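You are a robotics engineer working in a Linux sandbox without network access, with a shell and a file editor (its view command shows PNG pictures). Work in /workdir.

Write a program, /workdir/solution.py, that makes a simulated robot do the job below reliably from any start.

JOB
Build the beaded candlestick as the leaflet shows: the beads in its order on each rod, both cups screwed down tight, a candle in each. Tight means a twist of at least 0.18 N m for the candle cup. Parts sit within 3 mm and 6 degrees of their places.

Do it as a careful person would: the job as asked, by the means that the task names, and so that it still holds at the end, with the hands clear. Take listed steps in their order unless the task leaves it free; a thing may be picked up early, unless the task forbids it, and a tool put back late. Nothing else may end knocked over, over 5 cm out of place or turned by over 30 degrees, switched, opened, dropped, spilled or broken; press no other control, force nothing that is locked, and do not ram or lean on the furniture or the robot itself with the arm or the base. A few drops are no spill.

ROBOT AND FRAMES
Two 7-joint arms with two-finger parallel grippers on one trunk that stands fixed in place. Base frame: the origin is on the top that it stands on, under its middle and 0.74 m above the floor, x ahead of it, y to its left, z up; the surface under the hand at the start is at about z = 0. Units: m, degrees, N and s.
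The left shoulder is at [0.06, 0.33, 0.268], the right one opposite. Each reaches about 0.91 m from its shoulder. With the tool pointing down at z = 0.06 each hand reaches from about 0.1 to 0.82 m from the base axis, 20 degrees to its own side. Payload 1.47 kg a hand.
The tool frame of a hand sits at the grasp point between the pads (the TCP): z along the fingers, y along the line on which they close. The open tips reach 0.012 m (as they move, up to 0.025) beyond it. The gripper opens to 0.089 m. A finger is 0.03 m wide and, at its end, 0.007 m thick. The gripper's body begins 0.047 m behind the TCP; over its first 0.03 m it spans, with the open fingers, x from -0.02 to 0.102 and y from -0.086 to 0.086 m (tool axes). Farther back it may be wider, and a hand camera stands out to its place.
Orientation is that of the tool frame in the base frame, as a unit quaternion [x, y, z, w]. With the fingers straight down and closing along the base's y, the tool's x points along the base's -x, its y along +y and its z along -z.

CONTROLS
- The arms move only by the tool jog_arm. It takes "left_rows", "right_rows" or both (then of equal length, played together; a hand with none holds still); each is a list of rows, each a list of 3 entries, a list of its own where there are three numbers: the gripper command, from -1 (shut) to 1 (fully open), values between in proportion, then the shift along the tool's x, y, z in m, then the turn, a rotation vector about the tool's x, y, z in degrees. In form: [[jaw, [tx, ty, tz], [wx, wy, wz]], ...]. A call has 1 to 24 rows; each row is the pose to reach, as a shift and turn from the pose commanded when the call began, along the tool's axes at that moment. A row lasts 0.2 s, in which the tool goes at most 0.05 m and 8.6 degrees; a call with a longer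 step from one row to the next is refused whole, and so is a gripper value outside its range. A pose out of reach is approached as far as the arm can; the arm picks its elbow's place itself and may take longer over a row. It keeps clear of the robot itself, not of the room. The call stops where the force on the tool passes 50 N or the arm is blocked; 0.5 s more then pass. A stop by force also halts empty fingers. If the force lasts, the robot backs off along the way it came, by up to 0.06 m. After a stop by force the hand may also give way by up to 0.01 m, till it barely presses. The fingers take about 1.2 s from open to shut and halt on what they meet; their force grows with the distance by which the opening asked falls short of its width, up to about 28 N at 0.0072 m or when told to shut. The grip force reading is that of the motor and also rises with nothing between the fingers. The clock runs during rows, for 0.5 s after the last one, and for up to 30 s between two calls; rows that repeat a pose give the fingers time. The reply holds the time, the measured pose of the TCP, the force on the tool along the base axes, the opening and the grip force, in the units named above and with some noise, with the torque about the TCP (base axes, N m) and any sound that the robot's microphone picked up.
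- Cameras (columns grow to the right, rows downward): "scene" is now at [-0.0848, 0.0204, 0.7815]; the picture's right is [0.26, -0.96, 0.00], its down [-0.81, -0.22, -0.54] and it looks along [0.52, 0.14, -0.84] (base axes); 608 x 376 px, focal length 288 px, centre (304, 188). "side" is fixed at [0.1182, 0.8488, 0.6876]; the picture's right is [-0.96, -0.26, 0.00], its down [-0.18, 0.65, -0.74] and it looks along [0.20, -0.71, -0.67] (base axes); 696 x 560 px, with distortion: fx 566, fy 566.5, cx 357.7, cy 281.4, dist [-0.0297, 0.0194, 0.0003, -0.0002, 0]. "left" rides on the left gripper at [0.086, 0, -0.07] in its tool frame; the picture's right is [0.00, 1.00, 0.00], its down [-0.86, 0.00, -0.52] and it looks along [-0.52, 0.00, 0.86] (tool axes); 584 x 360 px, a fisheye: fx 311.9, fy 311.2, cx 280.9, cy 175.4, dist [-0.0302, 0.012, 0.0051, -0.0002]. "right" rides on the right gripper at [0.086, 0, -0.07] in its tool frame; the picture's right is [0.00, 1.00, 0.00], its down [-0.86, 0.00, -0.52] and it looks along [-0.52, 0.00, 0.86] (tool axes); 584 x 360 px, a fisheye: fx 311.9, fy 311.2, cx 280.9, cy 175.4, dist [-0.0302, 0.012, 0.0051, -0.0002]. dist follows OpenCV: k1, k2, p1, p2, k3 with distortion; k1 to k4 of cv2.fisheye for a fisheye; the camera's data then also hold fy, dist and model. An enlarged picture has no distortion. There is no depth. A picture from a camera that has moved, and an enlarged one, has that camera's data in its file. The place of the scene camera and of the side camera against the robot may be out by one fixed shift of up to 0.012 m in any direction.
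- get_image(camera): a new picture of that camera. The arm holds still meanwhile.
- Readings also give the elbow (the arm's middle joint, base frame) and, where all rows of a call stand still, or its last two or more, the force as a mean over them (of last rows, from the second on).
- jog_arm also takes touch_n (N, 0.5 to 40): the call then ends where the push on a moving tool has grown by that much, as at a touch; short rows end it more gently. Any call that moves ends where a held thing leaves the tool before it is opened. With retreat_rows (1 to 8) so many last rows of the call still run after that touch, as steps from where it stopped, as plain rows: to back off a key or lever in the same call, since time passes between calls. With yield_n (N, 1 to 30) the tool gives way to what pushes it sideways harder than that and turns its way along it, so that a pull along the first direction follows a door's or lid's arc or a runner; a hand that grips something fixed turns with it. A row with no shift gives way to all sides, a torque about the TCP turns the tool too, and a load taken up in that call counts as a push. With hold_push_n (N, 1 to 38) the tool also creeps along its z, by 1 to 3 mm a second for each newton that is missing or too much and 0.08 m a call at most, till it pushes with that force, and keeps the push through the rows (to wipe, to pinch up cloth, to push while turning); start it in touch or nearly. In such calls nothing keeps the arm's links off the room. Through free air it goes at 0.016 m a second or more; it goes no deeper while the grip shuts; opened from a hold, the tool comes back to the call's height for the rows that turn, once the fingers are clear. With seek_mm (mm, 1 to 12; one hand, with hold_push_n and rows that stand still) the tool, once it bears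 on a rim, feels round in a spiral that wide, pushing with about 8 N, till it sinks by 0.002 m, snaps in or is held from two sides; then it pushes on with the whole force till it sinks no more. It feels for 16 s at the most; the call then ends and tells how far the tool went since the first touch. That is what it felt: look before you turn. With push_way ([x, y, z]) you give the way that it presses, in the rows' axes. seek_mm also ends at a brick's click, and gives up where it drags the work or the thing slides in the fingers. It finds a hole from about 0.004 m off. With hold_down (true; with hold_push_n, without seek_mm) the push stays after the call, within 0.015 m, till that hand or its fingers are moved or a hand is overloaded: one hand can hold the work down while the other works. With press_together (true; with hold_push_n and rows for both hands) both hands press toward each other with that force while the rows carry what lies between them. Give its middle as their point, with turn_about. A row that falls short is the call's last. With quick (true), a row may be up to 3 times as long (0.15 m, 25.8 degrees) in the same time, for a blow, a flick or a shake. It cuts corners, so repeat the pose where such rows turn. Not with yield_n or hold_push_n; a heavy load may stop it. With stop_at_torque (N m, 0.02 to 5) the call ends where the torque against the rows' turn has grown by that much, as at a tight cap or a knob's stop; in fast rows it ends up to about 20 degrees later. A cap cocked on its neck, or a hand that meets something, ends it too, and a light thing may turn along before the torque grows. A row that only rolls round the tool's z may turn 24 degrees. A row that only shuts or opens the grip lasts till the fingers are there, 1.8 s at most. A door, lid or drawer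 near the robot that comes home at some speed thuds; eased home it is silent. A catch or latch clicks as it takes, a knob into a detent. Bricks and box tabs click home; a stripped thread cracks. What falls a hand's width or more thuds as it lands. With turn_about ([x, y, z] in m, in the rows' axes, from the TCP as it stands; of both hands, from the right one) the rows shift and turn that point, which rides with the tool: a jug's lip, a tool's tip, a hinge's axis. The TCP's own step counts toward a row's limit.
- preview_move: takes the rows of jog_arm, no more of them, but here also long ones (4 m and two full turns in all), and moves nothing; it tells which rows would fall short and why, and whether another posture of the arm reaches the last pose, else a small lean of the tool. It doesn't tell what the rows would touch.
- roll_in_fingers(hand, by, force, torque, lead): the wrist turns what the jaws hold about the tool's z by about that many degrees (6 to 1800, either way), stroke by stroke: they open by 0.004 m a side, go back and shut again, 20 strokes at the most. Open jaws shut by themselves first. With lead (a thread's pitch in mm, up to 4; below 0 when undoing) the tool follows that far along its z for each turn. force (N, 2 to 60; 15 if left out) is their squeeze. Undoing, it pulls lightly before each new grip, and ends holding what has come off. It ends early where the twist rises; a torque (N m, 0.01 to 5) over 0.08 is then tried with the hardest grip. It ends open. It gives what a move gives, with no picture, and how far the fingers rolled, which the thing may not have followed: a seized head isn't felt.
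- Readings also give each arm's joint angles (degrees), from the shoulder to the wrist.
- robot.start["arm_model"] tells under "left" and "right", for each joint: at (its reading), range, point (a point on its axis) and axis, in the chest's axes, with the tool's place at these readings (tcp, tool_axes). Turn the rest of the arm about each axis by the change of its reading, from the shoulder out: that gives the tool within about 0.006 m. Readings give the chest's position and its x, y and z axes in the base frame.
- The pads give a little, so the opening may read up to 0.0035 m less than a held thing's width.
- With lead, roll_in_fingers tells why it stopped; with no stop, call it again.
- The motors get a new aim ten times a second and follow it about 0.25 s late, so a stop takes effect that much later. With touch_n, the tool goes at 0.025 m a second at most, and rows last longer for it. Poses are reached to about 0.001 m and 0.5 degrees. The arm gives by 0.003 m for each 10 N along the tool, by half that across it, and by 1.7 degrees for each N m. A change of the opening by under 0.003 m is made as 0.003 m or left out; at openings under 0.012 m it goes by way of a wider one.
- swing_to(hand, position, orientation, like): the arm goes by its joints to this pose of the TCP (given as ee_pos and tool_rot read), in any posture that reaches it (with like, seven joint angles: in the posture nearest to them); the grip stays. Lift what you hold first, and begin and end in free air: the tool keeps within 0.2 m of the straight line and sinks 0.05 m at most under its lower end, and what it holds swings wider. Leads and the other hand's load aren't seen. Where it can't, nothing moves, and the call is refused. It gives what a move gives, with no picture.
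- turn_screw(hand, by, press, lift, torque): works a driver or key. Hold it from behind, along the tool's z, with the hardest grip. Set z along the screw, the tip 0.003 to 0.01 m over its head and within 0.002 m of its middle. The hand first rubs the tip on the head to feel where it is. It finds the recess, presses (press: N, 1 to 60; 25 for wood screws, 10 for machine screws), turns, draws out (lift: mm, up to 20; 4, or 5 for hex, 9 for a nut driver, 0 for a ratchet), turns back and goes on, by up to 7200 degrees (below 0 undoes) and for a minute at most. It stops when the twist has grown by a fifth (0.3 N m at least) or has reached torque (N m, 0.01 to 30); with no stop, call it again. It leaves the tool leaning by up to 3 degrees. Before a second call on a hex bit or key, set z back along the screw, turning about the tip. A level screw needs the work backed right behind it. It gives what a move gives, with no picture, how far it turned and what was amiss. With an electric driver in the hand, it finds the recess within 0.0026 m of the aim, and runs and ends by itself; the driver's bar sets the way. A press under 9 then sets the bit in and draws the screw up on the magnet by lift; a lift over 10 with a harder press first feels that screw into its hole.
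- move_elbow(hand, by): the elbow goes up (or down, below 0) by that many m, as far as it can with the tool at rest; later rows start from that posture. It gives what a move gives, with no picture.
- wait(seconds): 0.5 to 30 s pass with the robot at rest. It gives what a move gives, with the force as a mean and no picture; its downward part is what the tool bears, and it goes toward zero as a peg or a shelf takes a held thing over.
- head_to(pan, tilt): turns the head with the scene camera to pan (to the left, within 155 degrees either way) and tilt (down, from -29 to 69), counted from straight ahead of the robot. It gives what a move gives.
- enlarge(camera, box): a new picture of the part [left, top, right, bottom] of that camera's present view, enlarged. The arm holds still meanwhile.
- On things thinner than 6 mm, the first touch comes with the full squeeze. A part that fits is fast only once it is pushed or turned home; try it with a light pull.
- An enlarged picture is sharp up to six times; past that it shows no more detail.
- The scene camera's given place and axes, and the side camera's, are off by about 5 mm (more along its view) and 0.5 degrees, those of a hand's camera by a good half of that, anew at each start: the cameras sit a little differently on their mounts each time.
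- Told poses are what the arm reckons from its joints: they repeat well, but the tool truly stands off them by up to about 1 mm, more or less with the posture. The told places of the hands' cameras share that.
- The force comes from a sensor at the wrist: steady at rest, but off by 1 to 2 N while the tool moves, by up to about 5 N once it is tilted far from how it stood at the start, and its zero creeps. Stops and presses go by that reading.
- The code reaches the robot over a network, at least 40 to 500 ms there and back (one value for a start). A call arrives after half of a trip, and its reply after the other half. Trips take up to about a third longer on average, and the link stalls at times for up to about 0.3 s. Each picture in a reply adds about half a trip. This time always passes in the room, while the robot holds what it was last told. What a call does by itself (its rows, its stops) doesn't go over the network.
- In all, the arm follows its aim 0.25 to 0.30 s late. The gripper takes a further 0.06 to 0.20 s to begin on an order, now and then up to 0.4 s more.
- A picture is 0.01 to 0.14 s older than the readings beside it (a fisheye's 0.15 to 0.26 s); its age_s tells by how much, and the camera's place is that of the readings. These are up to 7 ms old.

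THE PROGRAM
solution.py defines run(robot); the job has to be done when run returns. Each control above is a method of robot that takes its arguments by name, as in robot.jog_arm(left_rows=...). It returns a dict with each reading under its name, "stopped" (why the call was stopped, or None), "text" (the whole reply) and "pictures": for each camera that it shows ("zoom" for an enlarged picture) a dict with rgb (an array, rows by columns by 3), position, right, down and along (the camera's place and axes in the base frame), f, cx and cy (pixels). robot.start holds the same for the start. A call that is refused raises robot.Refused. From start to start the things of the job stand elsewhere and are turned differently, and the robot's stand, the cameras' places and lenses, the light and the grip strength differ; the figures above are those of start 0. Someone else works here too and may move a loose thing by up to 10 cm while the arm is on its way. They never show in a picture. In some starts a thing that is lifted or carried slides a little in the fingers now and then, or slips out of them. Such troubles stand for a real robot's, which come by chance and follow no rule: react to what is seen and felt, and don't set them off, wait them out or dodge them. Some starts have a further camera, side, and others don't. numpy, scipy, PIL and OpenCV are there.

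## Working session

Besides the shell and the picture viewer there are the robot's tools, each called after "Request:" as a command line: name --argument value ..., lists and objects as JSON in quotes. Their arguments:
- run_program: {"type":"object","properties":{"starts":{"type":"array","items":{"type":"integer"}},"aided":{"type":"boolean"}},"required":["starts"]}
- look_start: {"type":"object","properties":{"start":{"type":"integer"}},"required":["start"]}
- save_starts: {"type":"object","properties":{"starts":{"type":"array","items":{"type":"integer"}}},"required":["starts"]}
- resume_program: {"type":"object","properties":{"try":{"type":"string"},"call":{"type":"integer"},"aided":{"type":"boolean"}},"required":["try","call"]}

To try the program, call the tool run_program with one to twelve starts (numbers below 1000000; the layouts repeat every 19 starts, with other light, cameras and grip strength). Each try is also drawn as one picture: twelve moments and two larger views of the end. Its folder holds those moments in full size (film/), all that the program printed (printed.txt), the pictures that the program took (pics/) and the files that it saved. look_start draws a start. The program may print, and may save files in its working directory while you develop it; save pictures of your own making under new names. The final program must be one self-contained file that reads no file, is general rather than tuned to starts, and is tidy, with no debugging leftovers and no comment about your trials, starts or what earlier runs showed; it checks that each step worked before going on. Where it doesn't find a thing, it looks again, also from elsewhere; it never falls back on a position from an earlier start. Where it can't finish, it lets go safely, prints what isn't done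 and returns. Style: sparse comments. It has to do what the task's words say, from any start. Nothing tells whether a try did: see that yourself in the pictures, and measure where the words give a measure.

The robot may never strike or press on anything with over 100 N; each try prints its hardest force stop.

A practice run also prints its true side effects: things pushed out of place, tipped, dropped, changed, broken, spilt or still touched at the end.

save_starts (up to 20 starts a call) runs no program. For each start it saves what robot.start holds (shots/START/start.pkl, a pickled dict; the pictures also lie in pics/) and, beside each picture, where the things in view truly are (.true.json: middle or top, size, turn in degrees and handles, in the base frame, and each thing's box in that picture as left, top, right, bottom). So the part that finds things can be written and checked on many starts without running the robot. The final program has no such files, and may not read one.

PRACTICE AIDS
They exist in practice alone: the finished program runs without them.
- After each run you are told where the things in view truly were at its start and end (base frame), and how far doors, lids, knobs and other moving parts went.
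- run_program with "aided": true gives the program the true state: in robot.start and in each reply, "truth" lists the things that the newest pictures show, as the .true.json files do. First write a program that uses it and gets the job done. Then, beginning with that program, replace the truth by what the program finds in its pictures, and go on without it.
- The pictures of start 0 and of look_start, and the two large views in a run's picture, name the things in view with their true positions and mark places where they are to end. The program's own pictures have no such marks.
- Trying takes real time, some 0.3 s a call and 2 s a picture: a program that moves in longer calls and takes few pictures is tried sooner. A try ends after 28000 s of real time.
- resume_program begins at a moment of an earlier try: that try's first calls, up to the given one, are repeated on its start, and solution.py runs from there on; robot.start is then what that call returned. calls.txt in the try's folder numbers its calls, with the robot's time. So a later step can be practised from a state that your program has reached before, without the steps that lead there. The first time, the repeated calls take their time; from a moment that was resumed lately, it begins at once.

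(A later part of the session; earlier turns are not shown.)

```bash
cd /workdir; ls; wc -l src/*.py; ls dev runs | head -80
```

```text
dev
pics
runs
shots
solution.py
src
start0
view
    11 src/00_head.py
    84 src/10_kin.py
   283 src/20_space.py
   236 src/30_view.py
   123 src/40_shapes.py
   327 src/45_find.py
   124 src/50_rig.py
   111 src/55_world.py
   218 src/60_plan.py
   593 src/70_job.py
  2110 total
dev:
boards.pkl
build.sh
cap.py
common.py
e.py
e_stack.py
e_survey.py
fing.py
geo.py
mont.py
offs.pkl
offs015.pkl
offs17.pkl
rec.py
sheet.py
show.py
src.py
sv.py
t.py
t2.py
t3.py
t4.py
t5.py
t6.py
t7.py
t8.py
t9.py
truth.py
world0.pkl
world1.pkl
world2.pkl
world3.pkl
world4.pkl
world5.pkl
world6.pkl
world7.pkl
world8.pkl
world9.pkl
worlds.pkl
xlib.py

runs:
002_start1
003_start0
004_start0
005_start0
006_start0
007_start0
008_start1
008_start16
009_start0
010_start0
011_start0
012_start0
013_start0
014_start0
015_start0
015_start1
015_start2
015_start3
015_start4
015_start5
015_start6
015_start7
015_start8
015_start9
016_start0
017_start0
018_start0
```

View /workdir/view/a.png

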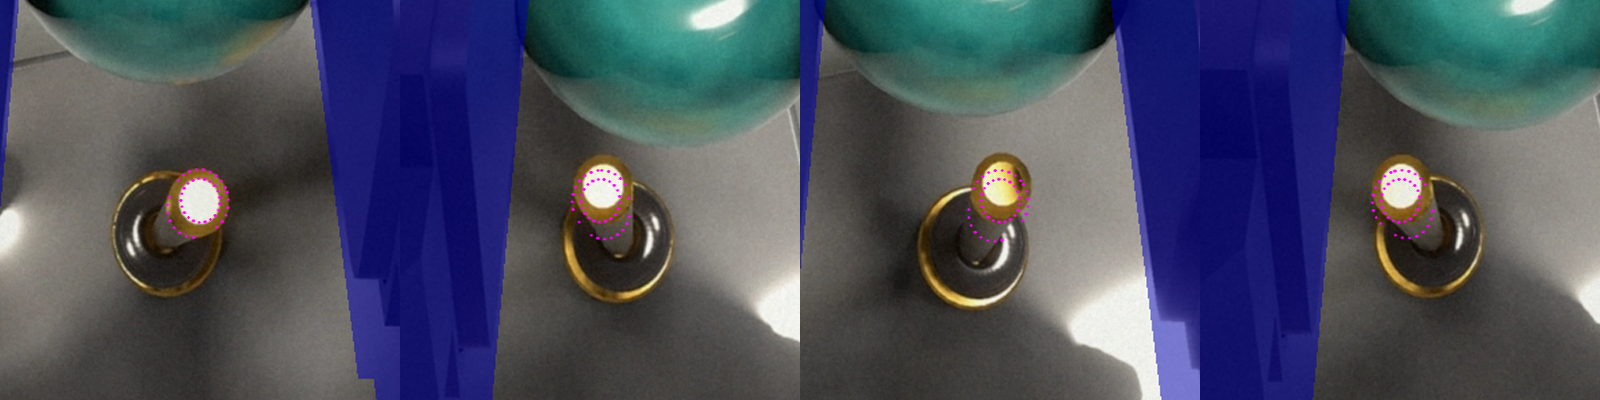

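```bash
cd /workdir; cat src/00_head.py src/10_kin.py src/20_space.py
```

```text
import copy
import math
from collections import namedtuple
from contextlib import suppress
from functools import reduce
from itertools import product

import cv2
import numpy as np
from scipy.spatial.transform import Rotation

# ---------------------------------------------------------------- arm geometry

SHOULDER = {"left": np.array([0.06, 0.33, 0.268]), "right": np.array([0.06, -0.33, 0.268])}
JOINT_SIGN = {"left": np.array([-1, 1, -1, 1, -1, 1, -1]), "right": np.ones(7)}
JOINT_LOW = np.radians([-175, -116, -175, -3, -175, -95, -175])
JOINT_HIGH = np.radians([175, 118, 175, 181, 175, 178, 175])
EASY_LOW = np.radians([-166, -78, -85, 25, -76, 18, -166])
EASY_HIGH = np.radians([166, 85, 85, 166, 76, 165, 166])
UPPER_ARM = np.array([0.0525, 0, 0.293])
FOREARM = np.array([-0.0775, 0, 0.3425])
WRIST = np.array([-0.076, 0, 0.247])
HALF_TURN = np.diag([-1.0, -1.0, 1.0])
UP = np.array([0.0, 0.0, 1.0])


def unit(v):
    v = np.asarray(v, float)
    return v / np.maximum(np.linalg.norm(v, axis=-1, keepdims=True), 1e-12)


def about(axis, angle):
    c, s = np.cos(angle), np.sin(angle)
    i, j = (axis + 1) % 3, (axis + 2) % 3
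    R = np.zeros(np.shape(angle) + (3, 3))
    R[..., axis, axis] = 1
    R[..., i, i], R[..., j, j], R[..., j, i], R[..., i, j] = c, c, s, -s
    return R


def frame_on(axis):
    """Axes whose z is the given one."""
    x = unit(np.cross(axis, (0.31, 0.95, 0.07)))
    return np.stack([x, np.cross(axis, x), axis], -1)


def tool_down(yaw, tilt=0.0):
    """Fingers down, the camera looking toward yaw; a tilt above zero lowers the camera."""
    return about(2, np.radians(yaw)) @ np.diag([-1.0, 1.0, -1.0]) @ about(1, -np.radians(tilt))


def link_frames(hand, q):
    """Origins and axes of links 1 to 6 and of the tool, for postures q (n by 7, radians)."""
    q = np.atleast_2d(q) * JOINT_SIGN[hand]
    R = [about(2, q[:, 0])]
    for k in range(1, 7):
        R.append(R[-1] @ about(1 if k % 2 else 2, q[:, k]))
    shoulder = np.broadcast_to(SHOULDER[hand], (len(q), 3))
    elbow = shoulder + R[2] @ UPPER_ARM
    wrist = elbow + R[3] @ FOREARM
    R[6] = R[6] @ HALF_TURN
    return [shoulder, shoulder, elbow, elbow, wrist, wrist, wrist + R[5] @ WRIST], R


def postures(hand, p, R, step=4.0):
    """The easy postures that reach a tool pose, sampled along the last joint."""
    q7 = np.tile(np.radians(np.arange(-174, 174.1, step)), 2)
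    side = np.repeat([1, -1], len(q7) // 2)
    R6 = R @ HALF_TURN @ about(2, -q7)
    d = p - R6 @ WRIST - SHOULDER[hand]
    a, b = np.linalg.norm(UPPER_ARM), np.linalg.norm(FOREARM)
    bend = ((d * d).sum(1) - a * a - b * b) / (2 * a * b)
    q4 = math.atan2(UPPER_ARM[0], UPPER_ARM[2]) - math.atan2(FOREARM[0], FOREARM[2]) + np.arccos(np.clip(bend, -1, 1))
    fold = about(1, q4)
    w = unit(UPPER_ARM + fold @ FOREARM)
    along = (fold[:, :, 2] * w).sum(1)
    e = fold[:, :, 2] - along[:, None] * w
    d, y6 = unit(d), R6[:, :, 1]
    y_along = (y6 * d).sum(1)
    e1 = y6 - y_along[:, None] * d
    c = -along * y_along / np.maximum(np.linalg.norm(e, axis=1) * np.linalg.norm(e1, axis=1), 1e-9)
    valid = (np.abs(bend) < 1) & (np.abs(c) < 1)
    c, e, e1 = np.clip(c, -1, 1), unit(e), unit(e1)
    f = c[:, None] * e1 + (side * np.sqrt(1 - c * c))[:, None] * np.cross(d, e1)
    R3 = np.stack([d, f, np.cross(d, f)], 2) @ np.stack([w, e, np.cross(w, e)], 1)
    M = (R3 @ fold).transpose(0, 2, 1) @ R6
    q5, q6 = np.arctan2(-M[:, 0, 1], M[:, 1, 1]), np.arctan2(-M[:, 2, 0], M[:, 2, 2])
    found = []
    for s in (1, -1):
        q1 = np.arctan2(s * R3[:, 1, 2], s * R3[:, 0, 2])
        q3 = np.arctan2(s * R3[:, 2, 1], -s * R3[:, 2, 0])
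        q2 = s * np.arccos(np.clip(R3[:, 2, 2], -1, 1))
        found.append(np.stack([q1, q2, q3, q4, q5, q6, q7], 1)[valid])
    q = np.concatenate(found) * JOINT_SIGN[hand]
    return q[((q > EASY_LOW) & (q < EASY_HIGH)).all(1)]


# ---------------------------------------------------------------- free space

# link, x, y, z, radius; the left arm mirrors y
LINK_BALLS = np.array([
    (0, 0, 0, -0.07, 0.05), (0, 0, 0, 0, 0.052),
    (1, 0, 0.075, 0, 0.05), (1, 0, 0.08, 0.06, 0.05), (1, 0, 0.07, 0.12, 0.052), (1, 0, 0, 0.14, 0.05),
    (2, -0.0525, 0, -0.10, 0.048), (2, -0.035, 0.015, -0.06, 0.048), (2, 0, 0.045, 0, 0.048), (2, 0, 0, 0, 0.046),
    (3, 0, -0.05, 0, 0.046), (3, -0.04, -0.06, 0.02, 0.046), (3, -0.0775, -0.04, 0.05, 0.048),
    (3, -0.0775, 0, 0.11, 0.046), (3, -0.0775, 0, 0.17, 0.046),
    (4, 0, 0, -0.13, 0.044), (4, 0, -0.04, -0.09, 0.04), (4, 0, -0.065, -0.045, 0.04), (4, 0, -0.06, 0, 0.043),
    (5, 0, 0, 0, 0.043), (5, -0.076, 0, -0.012, 0.046), (5, -0.076, 0, 0.045, 0.041), (5, -0.035, 0, 0.02, 0.04),
])
BALL_LINK = LINK_BALLS[:, 0].astype(int)
TRUNK_BALLS = np.array(
    [(0.06, y, z, 0.051) for y in (0.33, -0.33) for z in np.arange(0.02, 0.19, 0.027)]
    + [(0.06 + 0.054 * math.cos(a), y + 0.054 * math.sin(a), 0.002, 0.011)
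       for y in (0.33, -0.33) for a in np.arange(0, 6.28, 0.2)]
    + [(-0.02, 0.33, 0.04, 0.04), (-0.02, -0.33, 0.04, 0.04)]
    + [(0, 0, 0.01, 0.048), (0, 0, 0.045, 0.05), (0.02, 0, 0.1, 0.04), (-0.03, 0, 0.1, 0.04), (-0.09, 0, 0.1, 0.04)]
    + [(-0.02 - 0.16 * (z - 0.1), 0, z, 0.035) for z in np.arange(0.14, 0.75, 0.04)]
    + [(-0.1, 0, 0.8, 0.09)])
CORNERS = np.array([(x, y, z) for x in (-1, 1) for y in (-1, 1) for z in (-1, 1)], float)
FULL_OPEN = 0.089
PAD_HALF = 0.016


def tip_reach(width):
    """How far the finger tips stand beyond the TCP at an opening."""
    return math.sqrt(0.055 ** 2 - ((width - 0.018) / 2) ** 2) - 0.0299


def hand_boxes(width, shut_to=None):
    """Middles and half sizes of boxes round the hand; the first two are the pads, swept down to shut_to."""
    inner = width if shut_to is None else shut_to
    tip, back, w = max(tip_reach(width), tip_reach(inner)), tip_reach(width), width / 2
    finger = [
        (-PAD_HALF, PAD_HALF, inner / 2, w + 0.007, back - 0.042, tip),
        (-0.0095, 0.0095, inner / 2 + 0.007, w + 0.0145, back - 0.052, tip - 0.008),
        (-0.014, 0.014, min(inner / 2 + 0.002, 0.014), w + 0.016, -0.05, tip - 0.041),
        (-0.008, 0.008, inner / 2 + 0.012, w + 0.032, back - 0.075, tip - 0.051),
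        (-0.008, 0.008, 0.045, min(w + 0.051, 0.087), back - 0.1, tip - 0.062),
    ]
    boxes = [(x0, x1, s * y0, s * y1, z0, z1) for x0, x1, y0, y1, z0, z1 in finger for s in (1, -1)] + [
        (-0.026, 0.026, -0.051, 0.051, -0.08, -0.047), (-0.036, 0.036, -0.05, 0.05, -0.18, -0.08),
        (-0.054, -0.026, -0.016, 0.016, -0.114, -0.077), (0.073, 0.107, -0.021, 0.021, -0.094, -0.058),
        (0.03, 0.08, -0.008, 0.008, -0.12, -0.078),
    ]
    boxes = np.array(boxes).reshape(-1, 3, 2)
    return boxes.mean(2), np.abs(boxes[..., 1] - boxes[..., 0]) / 2


def as_balls(points, radius):
    return np.column_stack([points, np.full(len(points), radius)])


def box_corners(boxes):
    return (boxes[0][:, None] + CORNERS * boxes[1][:, None]).reshape(-1, 3)


def box_distance(coordinates, middle, half):
    """Signed distance to a box; the coordinates run along the first axis."""
    d = [np.abs(c - m) - h for c, m, h in zip(coordinates, middle, half)]
    return np.sqrt(sum(np.maximum(v, 0) ** 2 for v in d)) + np.minimum(reduce(np.maximum, d), 0)


def boxes_to_balls(p, R, boxes, balls):
    """Least gap between the hand's boxes at n poses and balls (m by 4, or n by m by 4)."""
    gap = np.full(len(p), 1.0)
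    if balls.shape[-2]:
        local = np.ascontiguousarray(np.moveaxis((balls[..., :3] - p[:, None]) @ R, -1, 0), np.float32)
        distance = reduce(np.minimum, (box_distance(local, *box) for box in zip(*np.float32(boxes))))
        gap = (distance - balls[..., 3]).min(1)
    return gap


def ball_gaps(a, b):
    """Least gap between two sets of balls, for each of n postures."""
    if not b.shape[-2]:
        return np.full(len(a), 1.0)
    d = np.sqrt(sum((a[:, :, None, k] - b[..., None, :, k]) ** 2 for k in range(3)))
    return (d - a[:, :, None, 3] - b[..., None, :, 3]).min((1, 2))


def arm_balls(hand, origins, axes):
    centres = LINK_BALLS[:, 1:4] * (1, 1 if hand == "right" else -1, 1)
    at = np.stack([origins[k] + axes[k] @ c for k, c in zip(BALL_LINK, centres)], 1)
    return np.concatenate([at, np.broadcast_to(LINK_BALLS[:, 4:], at.shape[:2] + (1,))], 2)


def whole_arm_balls(hand, q, width):
    origins, axes = link_frames(hand, q)
    local = [(0, 0, z, 0.052) for z in (-0.08, -0.12, -0.16)] + [(0.09, 0, -0.076, 0.03), (0.055, 0, -0.1, 0.02)]
    for s in (1, -1):
        local += [(0, s * (width / 2 + 0.005), z, 0.022) for z in (0.008, -0.02)] + [(0, s * 0.058, -0.06, 0.032)]
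    local = np.array(local)
    hand_balls = np.column_stack([origins[6][0] + local[:, :3] @ axes[6][0].T, local[:, 3]])
    return np.vstack([arm_balls(hand, origins, axes)[0], hand_balls])


class Slab:
    """A flat box on the table: a parts board or the candlestick's base plate."""

    def __init__(self, middle, yaw, half, top):
        self.middle, self.yaw, self.half, self.top = np.array(middle, float), yaw, np.array(half, float), top

    def local(self, points):
        return (points[..., :2] - self.middle) @ about(2, self.yaw)[:2, :2]

    def world(self, xy, z):
        xy = self.middle + np.asarray(xy) @ about(2, self.yaw)[:2, :2].T
        return np.concatenate([xy, np.full(xy.shape[:-1] + (1,), z)], -1)

    def outside(self, points):
        return box_distance(np.moveaxis(self.local(points), -1, 0), (0, 0), self.half)

    def gap(self, points, wider=0.0):
        a, b = self.outside(points) - wider, points[..., 2] - self.top
        return np.hypot(np.maximum(a, 0), np.maximum(b, 0)) + np.minimum(np.maximum(a, b), 0)

    def rim(self, spacing):
        """Points along the top's edges, and the edges' directions."""
        corners = self.world(self.half * [(1, 1), (-1, 1), (-1, -1), (1, -1)], self.top)
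        points, ways = [], []
        for a, b in zip(corners, np.roll(corners, -1, 0)):
            t = np.linspace(0, 1, int(np.linalg.norm(b - a) / spacing) + 1, endpoint=False)[:, None]
            points.append(a + t * (b - a))
            ways.append(unit(b - a) + 0 * t)
        return np.vstack(points), np.vstack(ways)


class Room:
    """The walls, the shelf over the back of the table and the leaflet's stand, placed by its front edge's middle."""

    SHELF_DEPTH, SHELF_Z = 0.265, 0.645
    LEAFLET_HALF, LEAFLET_RISE = 0.209, np.array([0.152, 0, 0.268])

    def __init__(self, side_wall, back_wall, leaflet, leaflet_yaw=0.0):
        self.side_wall, self.back_wall = side_wall, back_wall
        self.leaflet, self.leaflet_yaw = np.array(leaflet), leaflet_yaw

    def leaflet_gap(self, points):
        x, y, z = np.moveaxis((points - self.leaflet) @ about(2, self.leaflet_yaw), -1, 0)
        back, _, up = unit(self.LEAFLET_RISE)
        return np.maximum(np.maximum(z * back - x * up, z - self.LEAFLET_RISE[2]), np.abs(y) - self.LEAFLET_HALF)

    def gap(self, points):
        x, y, z = np.moveaxis(points, -1, 0)
        shelf = np.maximum(self.back_wall - self.SHELF_DEPTH - x, self.SHELF_Z - z)
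        brackets = np.maximum(self.back_wall - 0.04 - x, 0.45 - z)
        far_end = np.maximum(self.side_wall + 1.25 - y, z - 0.12)
        return np.minimum.reduce([y - self.side_wall, self.back_wall - x, shelf, brackets, far_end,
                                  self.leaflet_gap(points)])


class Space:
    """What one arm has to keep clear of."""

    def __init__(self, hand, room, slabs, things, other_arm):
        self.hand, self.room, self.slabs, self.things = hand, room, slabs, things
        self.robot = np.vstack([TRUNK_BALLS, other_arm])
        own = np.hypot(*(self.robot[:, :2] - SHOULDER[hand][:2]).T) < 0.09
        self.foreign = self.robot[~(own & (self.robot[:, 2] < 0.2))]
        tall = things[things[:, 2] + things[:, 3] > 0.05]
        self.tall = tall[np.unique(np.round(tall[:, :3] / 0.012), axis=0, return_index=True)[1]]

    def ground_gap(self, points):
        return np.min([points[..., 2]] + [slab.gap(points, 0.0015) for slab in self.slabs], 0)

    def hand_gap(self, p, R, boxes, sink=0.0):
        """Gap between the hand at n poses and everything but its own arm; the ground counts as lower by sink."""
        corners = p[:, None] + box_corners(boxes) @ np.swapaxes(R, -1, -2)
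        gap = np.minimum(self.ground_gap(corners) + sink, self.room.gap(corners) - 0.005).min(1)
        low, high, R = corners.min(1), corners.max(1), np.broadcast_to(R, (len(p), 3, 3))
        balls = np.vstack([self.things, self.robot + (0, 0, 0, 0.006)])
        for start in range(0, len(p), 24):
            part = slice(start, start + 24)
            near = ((balls[:, :3] + balls[:, 3:] + 0.03 > low[part].min(0))
                    & (balls[:, :3] - balls[:, 3:] - 0.03 < high[part].max(0))).all(1)
            gap[part] = np.minimum(gap[part], boxes_to_balls(p[part], R[part], boxes, balls[near]))
        return np.minimum(gap, 0.03)

    def arm_gap(self, q, boxes):
        """Gap between the links at n postures and everything, the arm's own hand included."""
        origins, axes = link_frames(self.hand, q)
        balls = arm_balls(self.hand, origins, axes)
        moving, far = balls[:, BALL_LINK >= 1], balls[:, BALL_LINK >= 3]
        gap = (np.minimum(self.room.gap(moving[..., :3]), moving[..., 2] - 0.04) - moving[..., 3]).min(1) - 0.01
        return np.minimum.reduce([
            gap, ball_gaps(moving, self.foreign) - 0.01, ball_gaps(far, self.robot), ball_gaps(far, self.tall) - 0.015,
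            ball_gaps(balls[:, BALL_LINK >= 4], balls[:, BALL_LINK <= 1]),
            boxes_to_balls(origins[6], axes[6], boxes, balls[:, BALL_LINK <= 3])])

    def path_gap(self, q, boxes):
        origins, axes = link_frames(self.hand, q)
        return np.minimum(self.arm_gap(q, boxes) + 0.008, self.hand_gap(origins[6], axes[6], boxes))


def jacobian(hand, q):
    origins, axes = link_frames(hand, q)
    spin = np.stack([axes[k][:, :, 1 if k % 2 else 2] for k in range(7)], 1) * JOINT_SIGN[hand][:, None]
    lever = origins[6][:, None] - np.stack(origins, 1)
    return np.concatenate([np.cross(spin, lever), 0.3 * spin], 2).transpose(0, 2, 1), origins[6], axes[6]


def follow_line(space, q, p, R, boxes):
    """The posture in which a straight move of the tool to p, R ends, and the share of the way that the arm has clear."""
    _, (p0,), (R0,) = jacobian(space.hand, q)
    turn = Rotation.from_matrix(R @ R0.T).as_rotvec()
    steps = int(max(np.linalg.norm(p - p0) / 0.015, np.linalg.norm(turn) / 0.1)) + 1
    path = [q]
    for t in np.arange(1, steps + 1) / steps:
        aim = Rotation.from_rotvec(turn * t).as_matrix() @ R0
        for _ in range(2):
            (J,), (at,), (axes,) = jacobian(space.hand, q)
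            error = np.r_[p0 + t * (p - p0) - at, 0.3 * Rotation.from_matrix(aim @ axes.T).as_rotvec()]
            q = q + J.T @ np.linalg.solve(J @ J.T + 1e-5 * np.eye(6), error)
        if np.abs(error).max() > 0.003 or (q < JOINT_LOW + 0.07).any() or (q > JOINT_HIGH - 0.07).any():
            break
        path.append(q)
    gap = space.arm_gap(np.array(path), boxes)
    last = np.cumprod(gap > min(0.003, gap[0] - 0.001)).sum() - 1
    return path[last], last / steps


def ranked_postures(space, p, R, boxes, near):
    """Clear postures for a tool pose with their costs, the best first."""
    q = postures(space.hand, p, R, 6.0)
    q = q[link_frames(space.hand, q)[0][2][:, 2] > 0.3]
    if not len(q):
        return q, np.zeros(0)
    slack = np.minimum(q - EASY_LOW, EASY_HIGH - q)
    agility = np.linalg.svd(jacobian(space.hand, q)[0], compute_uv=False)[:, -1]
    cost = (np.abs(q - near) @ (0.15, 0.15, 0.15, 0.1, 0.12, 0.1, 0.05) + 0.15 * np.abs(q[:, [2, 4]]).sum(1)
            + 2 * np.maximum(0.25 - slack, 0).sum(1) + 20 * np.maximum(0.07 - agility, 0))
    order = np.argsort(cost)[:60]
    order = order[agility[order] > 0.025]
    q, cost = q[order], cost[order]
    if not len(q):
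        return q, cost
    gap = space.arm_gap(q, boxes)
    cost = cost + 30 * np.maximum(0.03 - gap, 0)
    order = [i for i in np.argsort(cost) if gap[i] > 0.004]
    return q[order], cost[order]


def joint_route(space, start, goal, boxes, rng):
    """Postures from start to goal that are joined by clear straight lines of the joints, or None."""
    ends = space.path_gap(np.array([start, goal]), boxes)

    def clear(a, b):
        q = np.linspace(a, b, int(np.abs(b - a).max() / 0.06) + 2)
        need = np.minimum.reduce([np.full(len(q), 0.022)] + [
            gap - 0.002 + 0.03 * np.abs(q - end).max(1) for gap, end in zip(ends, (start, goal))])
        return all((space.path_gap(q[i::4], boxes) >= need[i::4]).all() for i in range(min(4, len(q))))

    if clear(start, goal):
        return [start, goal]
    trees = [[(start, None)], [(goal, None)]]
    for attempt in range(500):
        grow, other = trees[attempt % 2], trees[1 - attempt % 2]
        spread = min(0.25 + attempt / 120, 1.3)
        aim = np.clip(start + rng.random() * (goal - start) + rng.normal(0, spread, 7), EASY_LOW, EASY_HIGH)
        parent = min(grow, key=lambda node: np.linalg.norm(node[0] - aim))
        aim = parent[0] + (aim - parent[0]) * min(1, 1.0 / np.abs(aim - parent[0]).max())
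        if link_frames(space.hand, aim)[0][6][0, 2] > 0.55 or not clear(parent[0], aim):
            continue
        grow.append((aim, parent))
        link = min(other, key=lambda node: np.linalg.norm(node[0] - aim))
        if clear(aim, link[0]):
            route = []
            for node in (grow[-1], link) if attempt % 2 == 0 else (link, grow[-1]):
                route.reverse()
                while node:
                    route.append(node[0])
                    node = node[1]
            short = [0]
            while short[-1] < len(route) - 1:
                i = short[-1]
                short.append(next(j for j in range(len(route) - 1, i, -1) if j == i + 1 or clear(route[i], route[j])))
            return [route[i] for i in short]
    return None
```

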